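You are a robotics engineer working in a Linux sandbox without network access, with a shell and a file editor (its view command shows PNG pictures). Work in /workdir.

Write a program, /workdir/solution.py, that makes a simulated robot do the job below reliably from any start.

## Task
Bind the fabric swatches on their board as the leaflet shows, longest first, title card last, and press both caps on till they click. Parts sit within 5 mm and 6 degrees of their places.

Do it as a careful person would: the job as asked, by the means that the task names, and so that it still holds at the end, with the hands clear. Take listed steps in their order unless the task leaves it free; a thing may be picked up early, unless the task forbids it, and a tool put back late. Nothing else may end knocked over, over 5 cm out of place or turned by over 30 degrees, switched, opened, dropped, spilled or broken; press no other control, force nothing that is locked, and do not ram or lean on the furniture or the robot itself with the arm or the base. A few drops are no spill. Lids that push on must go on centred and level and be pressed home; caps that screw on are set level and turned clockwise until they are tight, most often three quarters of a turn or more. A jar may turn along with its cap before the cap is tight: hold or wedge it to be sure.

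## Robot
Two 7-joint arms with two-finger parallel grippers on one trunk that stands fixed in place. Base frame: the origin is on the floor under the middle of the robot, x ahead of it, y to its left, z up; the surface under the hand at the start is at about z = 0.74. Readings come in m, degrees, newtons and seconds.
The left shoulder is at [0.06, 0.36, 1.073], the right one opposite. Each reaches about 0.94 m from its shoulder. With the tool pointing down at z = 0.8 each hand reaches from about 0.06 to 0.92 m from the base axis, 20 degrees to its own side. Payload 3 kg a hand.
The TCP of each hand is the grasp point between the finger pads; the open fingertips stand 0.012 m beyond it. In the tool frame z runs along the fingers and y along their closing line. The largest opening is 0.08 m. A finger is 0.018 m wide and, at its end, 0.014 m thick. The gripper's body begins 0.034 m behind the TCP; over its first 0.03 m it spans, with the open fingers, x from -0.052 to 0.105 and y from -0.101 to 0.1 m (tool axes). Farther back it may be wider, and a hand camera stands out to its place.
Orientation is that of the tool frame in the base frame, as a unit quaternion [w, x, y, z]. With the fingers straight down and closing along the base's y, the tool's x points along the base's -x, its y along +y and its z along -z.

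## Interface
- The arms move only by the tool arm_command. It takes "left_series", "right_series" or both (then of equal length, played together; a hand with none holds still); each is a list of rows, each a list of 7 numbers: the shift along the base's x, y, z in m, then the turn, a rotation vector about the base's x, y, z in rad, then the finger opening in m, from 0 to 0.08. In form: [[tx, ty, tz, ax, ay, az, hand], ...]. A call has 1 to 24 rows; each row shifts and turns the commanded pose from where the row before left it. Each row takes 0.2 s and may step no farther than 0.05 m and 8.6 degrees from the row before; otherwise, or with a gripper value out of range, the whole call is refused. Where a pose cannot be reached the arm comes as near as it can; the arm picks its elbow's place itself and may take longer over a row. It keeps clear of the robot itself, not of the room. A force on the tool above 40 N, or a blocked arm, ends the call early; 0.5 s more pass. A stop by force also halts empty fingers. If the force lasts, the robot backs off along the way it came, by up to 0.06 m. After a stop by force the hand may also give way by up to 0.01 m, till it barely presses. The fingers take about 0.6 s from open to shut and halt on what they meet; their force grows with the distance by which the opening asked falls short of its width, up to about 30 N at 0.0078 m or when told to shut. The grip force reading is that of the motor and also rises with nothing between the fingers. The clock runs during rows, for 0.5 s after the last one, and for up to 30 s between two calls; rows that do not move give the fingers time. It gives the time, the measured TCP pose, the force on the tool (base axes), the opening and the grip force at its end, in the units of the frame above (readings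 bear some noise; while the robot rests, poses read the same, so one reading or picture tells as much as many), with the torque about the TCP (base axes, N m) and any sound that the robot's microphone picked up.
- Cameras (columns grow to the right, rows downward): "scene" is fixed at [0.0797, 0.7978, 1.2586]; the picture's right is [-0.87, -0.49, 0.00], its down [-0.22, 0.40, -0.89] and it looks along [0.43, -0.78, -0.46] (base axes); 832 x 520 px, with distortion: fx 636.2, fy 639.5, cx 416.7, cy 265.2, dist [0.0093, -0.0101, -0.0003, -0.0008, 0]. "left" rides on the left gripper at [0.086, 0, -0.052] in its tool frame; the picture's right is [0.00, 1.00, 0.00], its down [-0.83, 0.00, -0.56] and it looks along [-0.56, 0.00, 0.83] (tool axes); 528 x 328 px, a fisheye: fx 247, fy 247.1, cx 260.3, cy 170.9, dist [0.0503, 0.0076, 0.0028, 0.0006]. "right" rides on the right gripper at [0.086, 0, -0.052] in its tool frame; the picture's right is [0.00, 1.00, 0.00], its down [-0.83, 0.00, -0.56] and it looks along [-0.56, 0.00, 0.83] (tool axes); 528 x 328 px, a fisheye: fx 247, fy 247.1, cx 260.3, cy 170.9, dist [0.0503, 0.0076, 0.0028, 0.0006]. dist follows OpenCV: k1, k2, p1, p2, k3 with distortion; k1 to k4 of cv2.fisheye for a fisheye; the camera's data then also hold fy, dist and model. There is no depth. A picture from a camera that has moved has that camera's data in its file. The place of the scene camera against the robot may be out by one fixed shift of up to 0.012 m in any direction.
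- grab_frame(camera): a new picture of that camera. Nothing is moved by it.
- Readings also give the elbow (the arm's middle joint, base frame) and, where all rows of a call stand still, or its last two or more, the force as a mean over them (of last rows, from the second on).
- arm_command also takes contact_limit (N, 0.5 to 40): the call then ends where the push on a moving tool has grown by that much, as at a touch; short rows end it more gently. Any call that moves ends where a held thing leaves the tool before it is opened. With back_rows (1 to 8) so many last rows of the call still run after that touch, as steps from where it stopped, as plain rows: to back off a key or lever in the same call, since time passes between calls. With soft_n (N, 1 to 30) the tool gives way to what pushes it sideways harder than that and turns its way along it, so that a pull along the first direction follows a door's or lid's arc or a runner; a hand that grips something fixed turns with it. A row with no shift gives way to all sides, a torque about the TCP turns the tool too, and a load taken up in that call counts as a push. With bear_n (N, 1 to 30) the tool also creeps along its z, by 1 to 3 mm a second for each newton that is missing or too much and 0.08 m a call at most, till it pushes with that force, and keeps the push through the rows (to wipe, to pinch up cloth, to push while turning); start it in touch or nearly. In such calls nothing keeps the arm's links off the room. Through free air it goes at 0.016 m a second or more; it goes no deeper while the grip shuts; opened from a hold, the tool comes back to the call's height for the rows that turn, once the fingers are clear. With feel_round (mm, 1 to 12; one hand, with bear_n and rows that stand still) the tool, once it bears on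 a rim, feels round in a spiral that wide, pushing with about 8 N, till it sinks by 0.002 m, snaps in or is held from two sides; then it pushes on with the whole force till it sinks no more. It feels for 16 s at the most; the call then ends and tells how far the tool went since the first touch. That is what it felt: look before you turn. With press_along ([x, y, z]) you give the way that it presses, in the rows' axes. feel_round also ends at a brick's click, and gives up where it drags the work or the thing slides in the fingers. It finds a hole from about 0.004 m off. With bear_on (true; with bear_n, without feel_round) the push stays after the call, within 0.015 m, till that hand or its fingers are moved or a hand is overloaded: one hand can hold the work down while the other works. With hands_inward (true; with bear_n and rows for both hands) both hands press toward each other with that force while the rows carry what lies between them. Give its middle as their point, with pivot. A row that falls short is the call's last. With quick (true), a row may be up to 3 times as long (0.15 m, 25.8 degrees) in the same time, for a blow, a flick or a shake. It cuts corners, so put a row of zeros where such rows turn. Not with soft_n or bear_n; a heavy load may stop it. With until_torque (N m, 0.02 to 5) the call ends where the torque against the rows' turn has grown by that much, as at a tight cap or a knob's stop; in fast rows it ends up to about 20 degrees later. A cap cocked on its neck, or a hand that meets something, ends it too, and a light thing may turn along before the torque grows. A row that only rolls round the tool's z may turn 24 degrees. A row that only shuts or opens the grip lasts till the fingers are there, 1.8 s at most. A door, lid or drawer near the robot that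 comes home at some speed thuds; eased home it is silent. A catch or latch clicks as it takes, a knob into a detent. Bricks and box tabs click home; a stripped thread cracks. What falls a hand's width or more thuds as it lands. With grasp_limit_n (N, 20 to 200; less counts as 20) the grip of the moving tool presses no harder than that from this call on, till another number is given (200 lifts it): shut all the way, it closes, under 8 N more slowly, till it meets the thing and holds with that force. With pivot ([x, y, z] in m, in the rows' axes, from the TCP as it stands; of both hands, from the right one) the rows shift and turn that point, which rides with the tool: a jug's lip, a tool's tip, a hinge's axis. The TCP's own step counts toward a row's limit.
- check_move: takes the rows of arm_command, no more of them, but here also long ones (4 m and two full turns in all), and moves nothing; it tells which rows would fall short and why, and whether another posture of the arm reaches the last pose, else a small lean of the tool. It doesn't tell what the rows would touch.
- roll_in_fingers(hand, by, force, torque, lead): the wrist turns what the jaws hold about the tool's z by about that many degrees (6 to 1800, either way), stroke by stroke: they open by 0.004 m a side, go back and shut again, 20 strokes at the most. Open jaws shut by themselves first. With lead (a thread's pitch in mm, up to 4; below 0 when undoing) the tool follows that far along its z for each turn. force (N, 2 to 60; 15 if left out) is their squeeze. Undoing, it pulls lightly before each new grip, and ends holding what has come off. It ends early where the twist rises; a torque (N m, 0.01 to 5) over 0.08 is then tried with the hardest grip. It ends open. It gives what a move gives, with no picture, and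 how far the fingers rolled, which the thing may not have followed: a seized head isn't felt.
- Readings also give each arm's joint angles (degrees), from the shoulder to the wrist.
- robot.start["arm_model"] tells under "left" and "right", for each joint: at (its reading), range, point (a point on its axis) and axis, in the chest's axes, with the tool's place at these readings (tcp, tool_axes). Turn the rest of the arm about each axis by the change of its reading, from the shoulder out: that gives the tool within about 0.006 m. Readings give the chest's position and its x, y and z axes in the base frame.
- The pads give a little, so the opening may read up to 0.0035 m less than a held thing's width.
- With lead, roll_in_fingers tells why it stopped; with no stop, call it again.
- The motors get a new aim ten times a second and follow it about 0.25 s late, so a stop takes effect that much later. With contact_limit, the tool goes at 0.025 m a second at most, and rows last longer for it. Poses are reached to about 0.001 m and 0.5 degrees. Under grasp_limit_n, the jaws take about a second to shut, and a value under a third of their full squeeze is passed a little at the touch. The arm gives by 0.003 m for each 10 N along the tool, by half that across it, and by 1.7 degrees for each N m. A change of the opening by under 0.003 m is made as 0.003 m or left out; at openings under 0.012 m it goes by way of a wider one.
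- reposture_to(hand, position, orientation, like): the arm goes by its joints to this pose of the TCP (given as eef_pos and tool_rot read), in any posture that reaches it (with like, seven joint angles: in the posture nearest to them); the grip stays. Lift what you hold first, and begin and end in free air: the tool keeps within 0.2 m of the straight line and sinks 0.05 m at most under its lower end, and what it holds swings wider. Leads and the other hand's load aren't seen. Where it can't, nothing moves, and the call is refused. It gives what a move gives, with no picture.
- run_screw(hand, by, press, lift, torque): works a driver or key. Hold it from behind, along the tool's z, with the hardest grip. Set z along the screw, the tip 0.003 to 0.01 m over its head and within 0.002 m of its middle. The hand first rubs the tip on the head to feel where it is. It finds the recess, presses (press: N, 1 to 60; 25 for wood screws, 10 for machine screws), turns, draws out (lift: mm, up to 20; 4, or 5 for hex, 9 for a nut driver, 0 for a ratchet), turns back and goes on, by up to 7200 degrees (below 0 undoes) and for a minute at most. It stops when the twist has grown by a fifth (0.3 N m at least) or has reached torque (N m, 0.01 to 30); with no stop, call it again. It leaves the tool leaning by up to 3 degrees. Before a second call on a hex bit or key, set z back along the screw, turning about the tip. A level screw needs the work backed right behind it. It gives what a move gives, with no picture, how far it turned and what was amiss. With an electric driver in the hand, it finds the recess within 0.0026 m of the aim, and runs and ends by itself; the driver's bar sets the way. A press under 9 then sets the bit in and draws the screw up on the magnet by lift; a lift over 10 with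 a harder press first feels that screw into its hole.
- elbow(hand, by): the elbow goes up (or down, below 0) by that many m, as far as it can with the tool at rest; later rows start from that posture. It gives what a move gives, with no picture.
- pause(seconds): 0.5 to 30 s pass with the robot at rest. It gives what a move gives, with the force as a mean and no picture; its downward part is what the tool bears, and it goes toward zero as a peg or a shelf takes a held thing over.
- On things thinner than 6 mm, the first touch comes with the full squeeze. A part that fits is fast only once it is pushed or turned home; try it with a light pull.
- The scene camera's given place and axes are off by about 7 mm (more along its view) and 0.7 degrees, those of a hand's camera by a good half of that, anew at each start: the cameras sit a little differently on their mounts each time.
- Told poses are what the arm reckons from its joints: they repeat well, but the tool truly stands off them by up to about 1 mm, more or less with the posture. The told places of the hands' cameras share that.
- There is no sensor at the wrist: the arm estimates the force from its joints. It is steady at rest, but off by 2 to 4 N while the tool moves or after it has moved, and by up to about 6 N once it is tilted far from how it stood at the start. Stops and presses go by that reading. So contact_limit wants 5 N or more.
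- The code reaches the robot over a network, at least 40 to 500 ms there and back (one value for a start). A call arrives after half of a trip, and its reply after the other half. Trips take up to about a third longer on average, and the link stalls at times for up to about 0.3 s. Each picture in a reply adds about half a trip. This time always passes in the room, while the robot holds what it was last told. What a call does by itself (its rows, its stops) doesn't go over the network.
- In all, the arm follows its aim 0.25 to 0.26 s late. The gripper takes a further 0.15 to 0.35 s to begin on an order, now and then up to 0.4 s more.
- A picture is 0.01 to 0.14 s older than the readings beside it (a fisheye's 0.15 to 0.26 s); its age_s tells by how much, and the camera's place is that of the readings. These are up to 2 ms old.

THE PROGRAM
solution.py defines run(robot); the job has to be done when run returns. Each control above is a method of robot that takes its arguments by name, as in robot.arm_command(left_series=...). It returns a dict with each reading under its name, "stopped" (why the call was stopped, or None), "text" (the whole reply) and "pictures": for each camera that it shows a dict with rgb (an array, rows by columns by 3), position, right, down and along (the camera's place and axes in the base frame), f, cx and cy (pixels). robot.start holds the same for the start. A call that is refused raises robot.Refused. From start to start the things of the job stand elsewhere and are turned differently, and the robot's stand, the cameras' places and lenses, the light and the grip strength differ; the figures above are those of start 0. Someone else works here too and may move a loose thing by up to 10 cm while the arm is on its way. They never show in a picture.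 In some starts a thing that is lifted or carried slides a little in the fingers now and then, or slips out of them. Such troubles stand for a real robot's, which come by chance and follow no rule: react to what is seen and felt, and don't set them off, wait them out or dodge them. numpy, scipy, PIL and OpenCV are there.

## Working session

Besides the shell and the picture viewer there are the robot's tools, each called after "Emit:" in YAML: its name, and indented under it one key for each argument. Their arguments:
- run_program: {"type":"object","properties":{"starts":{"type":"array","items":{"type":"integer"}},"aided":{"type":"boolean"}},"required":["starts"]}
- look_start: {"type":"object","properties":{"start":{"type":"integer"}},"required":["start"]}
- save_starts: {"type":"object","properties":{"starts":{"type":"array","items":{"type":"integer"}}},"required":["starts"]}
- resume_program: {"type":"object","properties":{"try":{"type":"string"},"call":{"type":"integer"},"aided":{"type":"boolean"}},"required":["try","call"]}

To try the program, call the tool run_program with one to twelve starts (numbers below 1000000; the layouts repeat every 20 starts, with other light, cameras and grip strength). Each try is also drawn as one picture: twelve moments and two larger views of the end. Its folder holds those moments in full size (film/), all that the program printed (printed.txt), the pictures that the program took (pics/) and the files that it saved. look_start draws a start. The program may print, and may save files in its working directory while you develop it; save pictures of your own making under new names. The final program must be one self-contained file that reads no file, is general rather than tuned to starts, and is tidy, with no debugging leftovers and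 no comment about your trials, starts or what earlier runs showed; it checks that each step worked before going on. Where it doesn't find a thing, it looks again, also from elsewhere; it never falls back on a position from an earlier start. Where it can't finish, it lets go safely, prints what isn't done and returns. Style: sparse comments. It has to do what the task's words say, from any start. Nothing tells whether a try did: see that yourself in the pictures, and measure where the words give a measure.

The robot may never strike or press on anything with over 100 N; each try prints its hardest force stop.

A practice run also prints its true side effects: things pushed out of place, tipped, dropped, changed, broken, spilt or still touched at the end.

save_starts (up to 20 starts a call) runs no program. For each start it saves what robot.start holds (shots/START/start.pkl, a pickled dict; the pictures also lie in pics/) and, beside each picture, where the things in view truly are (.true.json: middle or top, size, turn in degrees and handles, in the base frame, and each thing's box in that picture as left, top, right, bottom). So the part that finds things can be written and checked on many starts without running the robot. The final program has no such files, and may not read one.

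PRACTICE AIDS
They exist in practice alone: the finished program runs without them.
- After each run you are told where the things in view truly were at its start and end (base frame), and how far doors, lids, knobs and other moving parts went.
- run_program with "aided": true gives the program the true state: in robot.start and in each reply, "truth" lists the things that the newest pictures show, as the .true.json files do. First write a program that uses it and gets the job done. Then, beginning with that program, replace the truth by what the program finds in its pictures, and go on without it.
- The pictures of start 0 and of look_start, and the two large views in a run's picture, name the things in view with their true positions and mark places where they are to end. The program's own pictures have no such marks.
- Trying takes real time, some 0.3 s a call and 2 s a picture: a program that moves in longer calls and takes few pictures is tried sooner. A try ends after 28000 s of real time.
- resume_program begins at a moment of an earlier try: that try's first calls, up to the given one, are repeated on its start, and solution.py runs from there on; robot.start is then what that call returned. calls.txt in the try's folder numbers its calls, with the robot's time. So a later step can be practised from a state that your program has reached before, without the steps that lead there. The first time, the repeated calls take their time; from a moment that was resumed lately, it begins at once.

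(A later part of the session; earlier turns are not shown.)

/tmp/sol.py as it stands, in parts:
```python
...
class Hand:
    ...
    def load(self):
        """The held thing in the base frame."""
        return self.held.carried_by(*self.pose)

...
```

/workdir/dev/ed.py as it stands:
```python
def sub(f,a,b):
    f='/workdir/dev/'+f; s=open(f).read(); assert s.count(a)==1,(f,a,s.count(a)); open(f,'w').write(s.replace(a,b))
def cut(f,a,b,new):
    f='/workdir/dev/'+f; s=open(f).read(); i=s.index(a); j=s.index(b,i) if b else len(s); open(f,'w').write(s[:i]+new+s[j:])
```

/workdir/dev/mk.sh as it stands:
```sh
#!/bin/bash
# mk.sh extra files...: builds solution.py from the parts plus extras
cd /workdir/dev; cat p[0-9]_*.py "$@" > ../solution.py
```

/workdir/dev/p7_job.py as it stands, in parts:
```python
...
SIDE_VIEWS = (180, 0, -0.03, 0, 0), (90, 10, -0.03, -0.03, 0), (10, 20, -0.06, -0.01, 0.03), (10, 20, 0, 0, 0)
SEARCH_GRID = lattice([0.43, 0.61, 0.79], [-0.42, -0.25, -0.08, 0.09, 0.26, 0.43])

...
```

```bash
cd /workdir; grep -A1 "play l" runs/040_start31/log.txt | grep -B1 "look v1[1-4]" | paste - - - | awk '{print $5,$6,$7,$(NF-1)}' | tail -26 | tr '\n' ';'; cat /tmp/m1.py; sed -n 1,236p dev/p3_cards.py
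```

```text
[0.6256, 0.0908, 0.8342] v111.pkl;[0.6534, 0.1073, 0.8181] v112.pkl;7} -> [0.6535, v113.pkl;[0.6448, 0.1012, 0.8299] v114.pkl;[0.6347, 0.1443, 0.8901] v115.pkl;[0.711, 0.1411, 0.8896] v116.pkl;[0.6603, 0.2198, 0.8906] v117.pkl;[0.5645, 0.1921, 0.8901] v118.pkl;[0.5622, 0.0968, 0.8897] v119.pkl;[0.6635, 0.0639, 0.8895] v120.pkl;[0.5528, 0.1063, 0.8909] v121.pkl;[0.712, 0.1018, 0.8894] v122.pkl;[0.5505, 0.2598, 0.8913] v123.pkl;[0.7119, 0.2578, 0.8899] v124.pkl;[0.376, 0.1167, 0.8892] v127.pkl;[0.3717, 0.2654, 0.8906] v128.pkl;[0.5528, 0.4124, 0.8897] v129.pkl;[0.7133, 0.4135, 0.889] v130.pkl;[0.3738, 0.4094, 0.8906] look;import sys; sys.path.insert(0,'/workdir/dev')
from util import *
fs=sys.argv[2:]
ims=[(255*(lv(f'/workdir/runs/{f}.pkl').rgb/255)**0.8).astype(np.uint8) for f in fs]
n=int(sys.argv[1]); mont(ims,n,{1:2,2:1.4,3:1}[n],'/tmp/m.png')
# ---------------------------------------------------------------- cards

class Card(Thing):
    """Its frame lies on its top face midway between the holes, with x toward the punched end."""

    width = WIDTH

    def __init__(self, place, axes, length=None, title=False):
        super().__init__(place, axes)
        self.length, self.title, self.tint, self.grain = length, title, np.zeros(2), MM

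    def corners(self, margin=0.0):
        ends = [MARGIN - (self.length or LENGTHS[TITLE]) - margin, MARGIN + margin]
        return self.points(lattice(ends, [-WIDTH / 2 - margin, WIDTH / 2 + margin], [-THICK, 0]))

    def skin(self):
        return self.points(patch(MARGIN - self.length, MARGIN, WIDTH / 2, 0))

    def lies_like(self, other):
        near = np.linalg.norm(self.place - other.place) < 8 * MM and np.linalg.norm(self.axes - other.axes) < 0.15
        return near and self.face_down == other.face_down


def card_edges(card):
    """Points on a card's edges, their normals, their weights and whether they lie on its outline."""
    rows = [(hole + HOLE_R * normal, normal, 1.0, False) for normal in circle(16) for hole in HOLES]
    for y in np.linspace(-24, 24, 13) * MM:
        rows.append(([MARGIN, y, 0], [1, 0, 0], 0.8, True))
        if card.title:
            rows.append(([MARGIN - LENGTHS[TITLE], y, 0], [-1, 0, 0], 0.6, True))
        elif not card.face_down:
            rows.append(([-MARGIN, y, 0], [1, 0, 0], 0.3, False))
    body_width = BACKING if card.face_down and not card.title else WIDTH
    for x in np.arange(10 * MM, MARGIN - min(card.length or LENGTHS[TITLE], 0.11) + 5 * MM, -4 * MM):
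        width, weight = (WIDTH, 0.6) if x > -MARGIN else (body_width, 0.4)
        rows += [([x, side * width / 2, 0], [0, side, 0], weight, True) for side in (-1, 1)]
    return [np.array(column) for column in zip(*rows)]


def edge_misses(view, card, edges, half, grain):
    """For each edge point: how far off and how clearly it shows, whether it counts, and how it shifts with the card."""
    local, normals, _, outline = edges
    offsets = np.linspace(-half, half, 21)
    spread = np.where(np.arange(len(local)) < 32, 0.3, 1.3)[:, None] * np.linspace(-1, 1, 3) * MM
    probes = (local[:, None, None] + offsets[None, :, None, None] * normals[:, None, None]
              + spread[:, None, :, None] * np.cross(normals, UP)[:, None, None])
    step = 0.6 * grain * normals[:, None, None]
    ahead, behind = (view.colour(card.points(probes + s * step)).mean(2) for s in (1, -1))
    bright = np.maximum(ahead, behind).max((1, 2))[:, None] + 15
    shift, strength = best_step(np.linalg.norm(ahead - behind, axis=2) / bright, offsets)

    eye = (view.place - card.place) @ card.axes - local
    facing = np.sum(eye * normals, 1)
    flank_shows = outline & (facing * THICK > 0.5 * MM * eye[:, 2])
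    usable = view.sees(card.points(probes[:, ::10, 1])).all(1) & ~flank_shows
    # An edge point fixes the card only across the plane through the edge and the camera.
    across = normals - np.outer(facing / eye[:, 2], UP)
    return shift, strength, usable, np.hstack([across, np.cross(local, across)])


def fit_card(views, card, keep_tilt=True, windows=(2.5, 1.5, 1.0)):
    """The card moved onto its edges in the pictures."""
    card, edges, first = copy.copy(card), card_edges(card), card
    weights = np.tile(edges[2], len(views))
    free = [0, 1, 2, 5] if keep_tilt else list(range(6))
    for window in windows:
        grain = float(np.mean([view.grain(card.place) for view in views]))
        half = max(window * MM, 2 * grain)
        misses = [edge_misses(view, card, edges, half, grain) for view in views]
        shift, strength, usable, jacobian = map(np.concatenate, zip(*misses))
        weight, jacobian = weights * usable * ramp(strength, 0.03, 0.12), jacobian[:, free]
        drift = np.r_[(card.place - first.place) @ card.axes, twist(first.axes.T @ card.axes)][free]
        prior = np.diag(0.3 * grain / np.array([0.01, 0.01, 0.01, 0.1, 0.2, 0.2])[free])
        move, miss = np.zeros(6), shift
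        for scale in np.geomspace(half, 0.5 * grain, 6):
            w = weight / np.sqrt(1 + (miss / scale) ** 2)
            move[free] = solve(np.vstack([jacobian * w[:, None], prior]), np.r_[shift * w, -prior @ drift])
            miss = shift - jacobian @ move[free]
        card.place, card.axes = card.points(move[:3]), card.axes @ spin(move[3:])
    good = (strength > 0.05) & (abs(miss) < max(0.45 * MM, 0.9 * grain))
    card.support = float(np.sum(good * usable * weights) / max(np.sum(usable * weights), 35 * len(views)))
    card.grain = grain
    return card


def light_spots(colour):
    light = cv2.GaussianBlur(np.log(colour.mean(2) + 10), (0, 0), 0.8)
    return cv2.morphologyEx(light, cv2.MORPH_TOPHAT, np.ones((5, 5), np.uint8))


def fabric_profile(view, card):
    """Chroma, pattern strength and visibility of the strip behind the card's header, by millimetres from its end."""
    xs = MARGIN - np.arange(-4, 200) * MM
    points = card.points(lattice(xs, np.arange(-25, 26) * MM)).reshape(len(xs), 51, 3)
    colour, seen = view.colour(points), view.sees(points)
    spots, lanes = light_spots(colour), [np.s_[:, 1:10], np.s_[:, 41:50]]
    pattern = np.stack([spots[lane].max(1) for lane in lanes], 1)
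    pattern = cv2.morphologyEx(pattern, cv2.MORPH_CLOSE, np.ones((9, 1), np.uint8))
    tint = np.stack([chroma(colour[lane].mean(1)) for lane in lanes], 1)
    visible = np.stack([seen[lane].all(1) for lane in lanes], 1)
    return tint[4:], pattern[4:], visible[4:]


def read_fabric(view, card):
    """Sets the card's tint and, if its far end shows, its length; returns how much it looks like fabric."""
    tint, pattern, visible = fabric_profile(view, card)
    near = visible[30:58]
    if near.sum() < 16:
        return 0.0
    card.tint, usual = tint[30:58][near].mean(0), np.median(pattern[30:58][near])
    tint = cv2.blur(tint, (1, 7))
    off = np.linalg.norm(tint - card.tint, axis=2)
    vivid = np.linalg.norm(card.tint)
    like = 1 - ramp(off, 0.03 + 0.3 * vivid, 0.05 + 0.6 * vivid)
    if vivid < VIVID:
        like = np.minimum(like, ramp(pattern / max(usual, 1e-3), 0.35, 0.65))
    votes = ((2 * like - 1) * visible).sum(1)
    end = 55 + int(np.argmax(np.cumsum(votes[55:185])))
    card.length = (end + (5 if vivid < VIVID else 1)) * MM if visible[end - 4:end + 10].any(1).all() else None
    dyed = ramp(vivid, 0.1, 0.4) * (0.5 if np.linalg.norm(card.tint - WOOD) < 0.16 else 1)
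    return float(np.mean(like[30:58][near]) * max(ramp(usual, 0.03, 0.1), dyed))


def starts_in_place(view, card, tint):
    """Whether the card's colour or pattern begins where its pose wants it, and not a header's length farther back."""
    xs = np.arange(4, 11) if card.title else np.arange(-25, -14)
    points = card.points(lattice(xs * MM, np.arange(-25, 26) * MM)).reshape(len(xs), 51, 3)
    colour, shown = view.colour(points), view.sees(points)
    if shown.mean() < 0.5:
        return False
    if card.title:
        return is_title(np.median(colour[shown], 0))
    if np.linalg.norm(tint) < VIVID:
        darkest, usual = np.percentile(colour[shown], (3, 50))
        return darkest > 0.55 * usual and np.percentile(light_spots(colour)[shown], 90) > 0.075
    return np.linalg.norm(chroma(colour[shown].mean(0)) - tint) < 0.55 * np.linalg.norm(tint)


def shows_back(view, card):
    """Whether the title card shows no lettering, or a swatch its bare backing; if hidden, what was known."""
    points = card.points(lattice(np.arange(-42, -6) * MM, np.arange(-23, 24) * MM)).reshape(36, 47, 3)
    colour, shown = view.colour(points), view.sees(points)
    body, behind, header = np.s_[:26], np.s_[22:26], np.s_[33:]
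    if min(shown[rows].mean() for rows in (body, behind, header)) < 0.5:
        return card.face_down
    if card.title:
        red, green, _ = cv2.blur(colour, (3, 3))[body][shown[body]].T + 1
        return np.ptp(np.percentile(red - green * np.median(red / green), (20, 90))) < 0.16 * np.median(green)
    seam = np.subtract(*(np.log(np.median(colour[rows][shown[rows]], 0) + 6) for rows in (behind, header)))
    return abs(seam).max() < 0.22 and np.percentile(light_spots(colour)[body][shown[body]], 95) < 0.05


def is_title(colour):
    return chroma(colour)[0] < -0.3


def best_free_fit(views, guesses):
    return max((fit_card(views, guess, False, (3.5, 2.0, 1.0)) for guess in guesses), key=lambda fit: fit.support)


def best_pose(view, card):
    """The card fitted as lying level or, where that fits clearly worse, as tilted."""
    card.face_down = shows_back(view, fit_card([view], card))
    level = fit_card([view], card)
    margin = 0.02 + 0.06 * ramp(level.grain, 0.7 * MM, 1.1 * MM)
    if level.support + margin > 0.99 or level.grain > 1.3 * MM:
        return level
    tilts = (0, 0), (0, 12), (0, -12), (0, 26), (0, -26), (16, 0), (-16, 0), (16, 16), (-16, 16)
    guesses = [card.moved(card.place, card.axes @ spin(np.radians([roll, pitch, 0]))) for roll, pitch in tilts]
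    free = best_free_fit([view], guesses)
    possible = free.corners()[:, 2].min() > TABLE - 5 * MM
    return free if possible and free.tilt > 4 and free.support > level.support + margin else level


def triangulate(views, cards):
    """The pose of a card that each of the pictures shows as one of these."""
    holes = []
    for hole in HOLES:
        across = [frame_along(card.points(hole) - view.place).T[:2] for view, card in zip(views, cards)]
        holes.append(solve(np.vstack(across), np.concatenate([a @ view.place for a, view in zip(across, views)])))
    left = holes[0] - holes[1]
    axes = turn(heading(left) - 90) @ spin([np.radians(elevation(left)), 0, 0])
    return best_free_fit(views, [cards[0].moved(np.mean(holes, 0), axes @ spin([0, pitch, 0]))
                                 for pitch in np.radians([0, 12, -12, 26, -26, 40, -40])])


def hole_pairs(view):
    """Middles and headings of the pairs of dark spots that may be a card's holes."""
    step, height = 0.8 * MM, view.place[2] - ON_REST
    grid = level_grid(view.place, min(0.3, 1.5 * height), min(0.32, 1.7 * height), step, ON_REST)
    light = cv2.GaussianBlur(np.log(view.colour(grid)[..., 1] + 10), (0, 0), 1.0)
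    usable = cv2.erode((view.sees(grid) & (view.grain(grid) < 2.1 * MM)).astype(np.uint8), ring(7))
    score = (cv2.erode(light, ring(5.8 * MM / step)) - cv2.GaussianBlur(light, (0, 0), 1.3)) * usable
    holes = [grid[at] for at in peaks(score, 0.12, 9)[:80]]
    for i, a in enumerate(holes):
        for b in holes[:i]:
            scale = HOLE_GAP / max(apart(a, b), MM)
            if 1 - 0.055 / height < scale < 1.06 + 0.012 / height:
                middle = (a + b) / 2
                yield view.place + (middle - view.place) * (scale if abs(scale - 1) > 0.04 else 1), heading(a - b)


def find_cards(view, tints=None):
    """The cards whose two holes show in the picture: level ones or, in any pose, those of the given tints."""
    plain = lattice(np.array([-9, -6.5, 6.5, 9]) * MM, np.linspace(-23, 23, 12) * MM)
    cards = []
    for middle, across in hole_pairs(view):
        header = view.colour(middle + plain @ turn(across + 90).T)
        header = header[chroma(header)[:, 1] > -0.25]
        if len(header) < 0.65 * len(plain):
            continue
        if np.log(header[:, 1] + 10).std() > 0.3 or chroma(header).std(0).max() > 0.07:
            continue
        title = is_title(header.mean(0))
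        if not title and np.linalg.norm(chroma(header.mean(0))) > 0.22:
            continue
        options, scores = [], []
        for side in (90, -90):
            card = Card(middle, turn(across + side), title=title)
            card = fit_card([view], card) if tints is None else best_pose(view, card)
            score = read_fabric(view, card) * card.support
            card.face_down = tints is not None and shows_back(view, card)
            if title:
                score *= card.tint[0] < -0.3
            elif card.face_down:
                score = 0.5 * ramp(card.support, 0.7, 0.83) * (card.grain < 1.4 * MM)
            elif tints is not None:
                score *= 1 - ramp(min(np.linalg.norm(card.tint - tint) for tint in tints), 0.09, 0.16)
            options.append(card)
            scores.append(score)
        card = options[int(np.argmax(scores))]
        if card.support > 0.5 and max(scores) > 0.3 and min(scores) < 0.8 * max(scores):
            cards.append(card)
    return cards
```

```bash
cd /workdir; python /tmp/m1.py 2 040_start31/v129 040_start31/v130; python - <<'E'
import pickle
for f in ('v129',):
    for t in pickle.load(open(f'/workdir/runs/040_start31/{f}.pkl','rb'))['truth']:
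        print({k:v for k,v in t.items() if k in('name','centre','yaw','tilt','size')})
E
grep -n "look v13[0-9]" runs/040_start31/log.txt | head -3; grep -A3 "look v129" runs/040_start31/log.txt
```

```text
{'name': 'swatch board', 'centre': [0.639, 0.099, 0.771], 'size': [0.072, 0.195, 0.062], 'yaw': -59.0, 'tilt': 0}
{'name': 'fabric swatch', 'centre': [0.637, 0.097, 0.754], 'size': [0.056, 0.168, 0.005], 'yaw': -59.0, 'tilt': 0}
{'name': 'fabric swatch', 'centre': [0.643, 0.1, 0.759], 'size': [0.056, 0.153, 0.005], 'yaw': -59.0, 'tilt': 0}
{'name': 'fabric swatch', 'centre': [0.648, 0.105, 0.764], 'size': [0.056, 0.138, 0.005], 'yaw': -59.0, 'tilt': 0}
{'name': 'fabric swatch', 'centre': [0.655, 0.108, 0.769], 'size': [0.056, 0.123, 0.005], 'yaw': -58.0, 'tilt': 0}
{'name': 'fabric swatch', 'centre': [0.593, 0.517, 0.753], 'size': [0.056, 0.108, 0.005], 'yaw': -80.0, 'tilt': 23}
{'name': 'fabric swatch', 'centre': [0.732, -0.052, 0.753], 'size': [0.056, 0.093, 0.005], 'yaw': -101.0, 'tilt': 0}
{'name': 'fabric swatch', 'centre': [0.616, 0.329, 0.753], 'size': [0.056, 0.078, 0.005], 'yaw': -81.0, 'tilt': 0}
{'name': 'title card', 'centre': [0.698, -0.223, 0.753], 'size': [0.056, 0.063, 0.005], 'yaw': -101.0, 'tilt': 0}
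{'name': 'brass cap', 'centre': [0.467, 0.18, 0.748], 'size': [0.017, 0.017, 0.016], 'yaw': 75.0, 'tilt': 0}
{'name': 'brass cap', 'centre': [0.48, 0.027, 0.748], 'size': [0.017, 0.017, 0.016], 'yaw': -17.0, 'tilt': 0}
{'name': 'card rest', 'centre': [0.61, 0.371, 0.745], 'size': [0.3, 0.11, 0.011], 'yaw': -80.0, 'tilt': 0}
{'name': 'mitten pack', 'centre': [0.64, -0.68, 0.748], 'size': [0.07, 0.042, 0.017], 'yaw': -4.0, 'tilt': 0}
{'name': 'folded bib', 'centre': [0.5, -0.68, 0.748], 'size': [0.076, 0.044, 0.017], 'yaw': 3.0, 'tilt': 0}
{'name': 'card rest', 'centre': [0.707, -0.18, 0.745], 'size': [0.3, 0.11, 0.011], 'yaw': -101.0, 'tilt': 0}
{'name': 'teal mailer left inner wall', 'centre': [0.538, -0.786, 0.741]}
597:  look v130.pkl
603:  look v131.pkl
608:  look v132.pkl
  look v129.pkl
  board None
NOTE_CARD_HOME False
  board None
```

View /tmp/m.png

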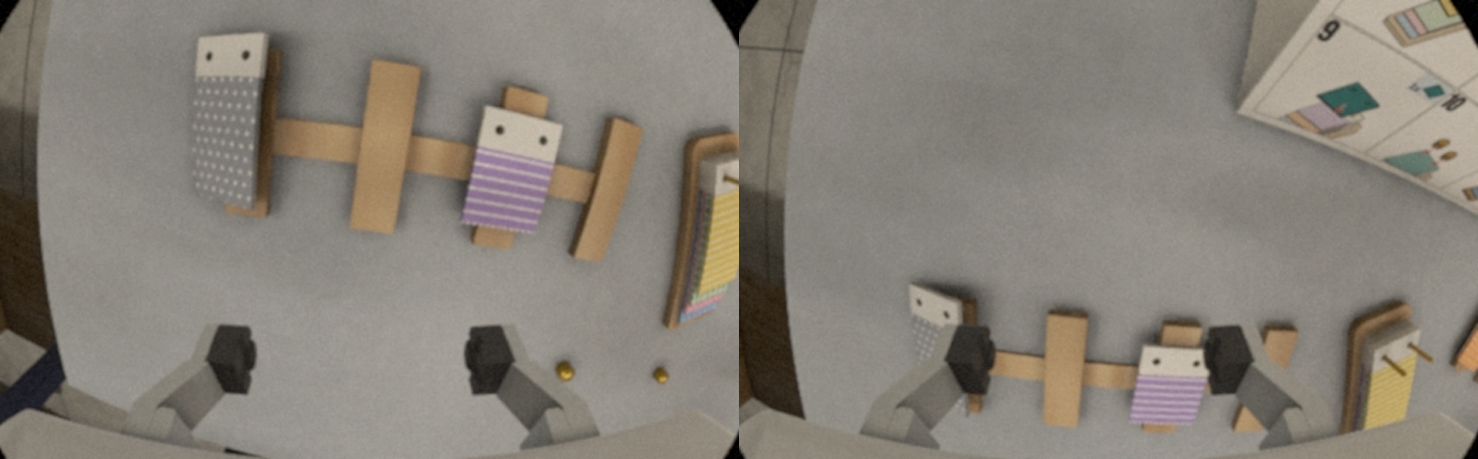

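```bash
cd /workdir/dev; python - <<'E'
from ed import *
sub('p7_job.py',"[-0.42, -0.25, -0.08, 0.09, 0.26, 0.43])","np.linspace(-0.48, 0.54, 7))")
E
cd ..; sed -n '225,305p;520,625p' runs/040_start26/log.txt | grep -E "SEEK_CARD|PLAN_CARD|bear_n|SHOVE|REST|'contact_limit': 9" | cut -c1-190; python /tmp/m1.py 3 040_start26/v054 040_start26/v058 040_start26/v062 040_start26/v066 040_start26/v111 040_start26/v123
```

```text
SEEK_CARD at [671.8, 91.3, 757.0] yaw 3 pitch 0 roll 0 sup 0.92 | err [0.9, 0.5, 0.5] true tilt 1
PLAN_CARD 2 None at [671.8, 91.3, 757.0] yaw 3 pitch 0 roll 0 sup 0.92 | err [0.9, 0.5, 0.5] true tilt 1
  play l 3 {'contact_limit': 9} -> [0.6153, 0.0884, 0.7839] hd 183 ln -0 F [-0.4, 0.8, 1.0] op 0.0009 t 284.1   
  play l 6 {'bear_n': 6} -> [0.5916, 0.0878, 0.7684] hd 183 ln -0 F [1.9, 0.5, 4.8] op 0.0009 t 288.9   
SHOVE [0.6475 0.0906 0.757 ]
REST MOVED [640.9, 249.5, 0.0] -6.0 [([0.639, 0.248, 0.745], -96.0)]
SEEK_CARD at [652.3, 91.0, 757.0] yaw 4 pitch 0 roll 0 sup 0.92 | err [1.4, 0.4, 0.5] true tilt 1
PLAN_CARD 2 None at [652.3, 91.0, 757.0] yaw 4 pitch 0 roll 0 sup 0.92 | err [1.4, 0.4, 0.5] true tilt 1
  play l 3 {'contact_limit': 9} -> [0.5962, 0.0877, 0.7842] hd 184 ln 0 F [0.3, -0.1, 0.9] op 0.0 t 327.5   
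  play l 6 {'bear_n': 6} -> [0.5711, 0.0863, 0.7682] hd 184 ln -0 F [-0.8, 1.1, 8.5] op 0.0 t 332.1   
SHOVE [0.627  0.0899 0.757 ]
REST MOVED [637.9, 245.0, 0.0] -9.0 [([0.637, 0.243, 0.745], -99.0)]
SEEK_CARD at [631.7, 91.8, 755.3] yaw 6 pitch 4 roll 9 sup 0.88 | err [1.2, 0.1, -0.6] true tilt 10
PLAN_CARD 2 None at [631.7, 91.8, 755.3] yaw 6 pitch 4 roll 9 sup 0.88 | err [1.2, 0.1, -0.6] true tilt 10
  play l 3 {'contact_limit': 9} -> [0.6614, 0.0955, 0.7822] hd 6 ln 36 F [-0.8, -0.3, 0.5] op 0.0 t 376.4   
  play l 7 {'contact_limit': 9} -> [0.6616, 0.0954, 0.768] hd 6 ln 36 F [-1.9, -0.6, 0.9] op 0.0 t 378.7   
  play l 21 {'contact_limit': 9} -> [0.524, 0.0794, 0.7674] hd 6 ln 36 F [-1.6, 0.0, 0.5] op 0.0 t 385.2   
SHOVE [0.4942 0.0761 0.7553]
SEEK_CARD at [671.6, -345.6, 756.9] yaw 8 pitch -1 roll 17 sup 0.98 | err [0.5, -1.0, 1.0] true tilt 16
PLAN_CARD 3 None at [671.6, -345.6, 756.9] yaw 8 pitch -1 roll 17 sup 0.98 | err [0.5, -1.0, 1.0] true tilt 16
  play r 3 {'contact_limit': 9} -> [0.6303, -0.3673, 0.7835] hd -172 ln -0 F [-0.3, 0.8, 1.8] op 0.0 t 628.9   
  play r 6 {'bear_n': 6} -> [0.6067, -0.3708, 0.7664] hd -172 ln -0 F [3.4, 1.1, 5.1] op 0.0 t 633.9   
SHOVE [ 0.6481 -0.3493  0.7569]
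REST MOVED [594.5, -270.2, 0.0] 6.2 [([0.593, -0.269, 0.745], -83.0)]
SEEK_CARD at [652.4, -349.7, 756.8] yaw 7 pitch -0 roll 17 sup 0.99 | err [0.2, -1.1, 0.7] true tilt 17
PLAN_CARD 3 None at [652.4, -349.7, 756.8] yaw 7 pitch -0 roll 17 sup 0.99 | err [0.2, -1.1, 0.7] true tilt 17
  play r 3 {'contact_limit': 9} -> [0.6063, -0.37, 0.7841] hd -173 ln -0 F [-0.2, 0.2, 1.7] op 0.0 t 668.2   
  play r 7 {'bear_n': 6} -> [0.5827, -0.3738, 0.7664] hd -173 ln -0 F [2.4, 0.8, 5.1] op 0.0 t 673.2   
SHOVE [ 0.6289 -0.3528  0.7568]
REST MOVED [578.0, -273.2, 0.0] 4.2 [([0.578, -0.272, 0.745], -86.0)]
SEEK_CARD at [632.0, -353.9, 757.2] yaw 6 pitch -0 roll 17 sup 0.99 | err [-0.3, -0.9, 1.2] true tilt 17
PLAN_CARD 3 None at [632.0, -353.9, 757.2] yaw 6 pitch -0 roll 17 sup 0.99 | err [-0.3, -0.9, 1.2] true tilt 17
  play r 3 {'contact_limit': 9} -> [0.5851, -0.3737, 0.7837] hd -174 ln 0 F [1.8, 0.2, 1.0] op 0.0 t 707.9   
  play r 6 {'bear_n': 6} -> [0.5615, -0.3766, 0.7664] hd -175 ln 0 F [3.5, 0.1, 5.4] op 0.0 t 712.8   
SHOVE [ 0.6083 -0.3569  0.7572]
REST MOVED [564.5, -276.2, 0.0] -0.8 [([0.564, -0.274, 0.745], -91.0)]
SEEK_CARD at [610.6, -361.0, 757.0] yaw -1 pitch -1 roll 17 sup 0.99 | err [0.1, -1.6, 1.0] true tilt 17
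PLAN_CARD 3 None at [610.6, -361.0, 757.0] yaw -1 pitch -1 roll 17 sup 0.99 | err [0.1, -1.6, 1.0] true tilt 17
  play r 3 {'contact_limit': 9} -> [0.6403, -0.3616, 0.7734] hd -181 ln 0 F [0.4, 0.0, 1.3] op 0.0 t 748.9   
  play r 7 {'contact_limit': 9} -> [0.6409, -0.361, 0.7585] hd -181 ln -0 F [-0.2, 0.9, 1.7] op 0.0 t 751.3   
  play r 21 {'contact_limit': 9} -> [0.5026, -0.3594, 0.7586] hd -181 ln -0 F [1.6, -0.2, -0.2] op 0.0 t 757.7   
SHOVE [ 0.4726 -0.359   0.757 ]
```

View /tmp/m.png

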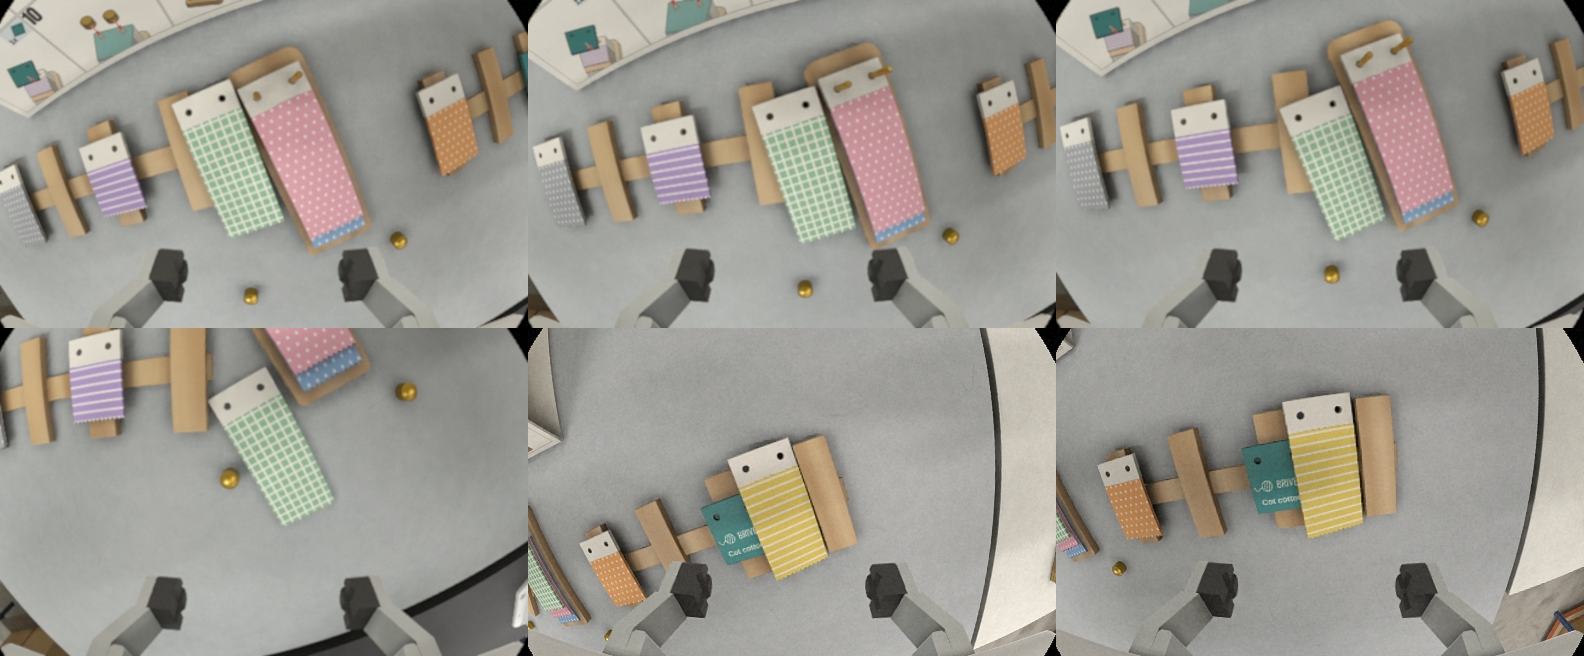

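```bash
cd /workdir; dev/mk.sh; awk 'length>120{print FILENAME": "FNR": "length}' solution.py; python -m pyflakes solution.py 2>&1 | head; python - <<'E'
import ast,re
s=open('/workdir/solution.py').read(); t=ast.parse(s)
names=set()
for n in ast.walk(t):
    if isinstance(n,(ast.FunctionDef,ast.ClassDef)): names.add(n.name)
for n in t.body:
    if isinstance(n,ast.Assign):
        for x in ast.walk(n.targets[0]):
            if isinstance(x,ast.Name): names.add(x.id)
print([n for n in names if len(re.findall(r'\b'+n+r'\b',s))<2 and not n.startswith('__')])
E
mkdir -p keep/v9; cp dev/p*.py keep/v9/; cp solution.py keep/v9/solution_clean.py
```

```text
python3.13: No module named pyflakes
['run']
```

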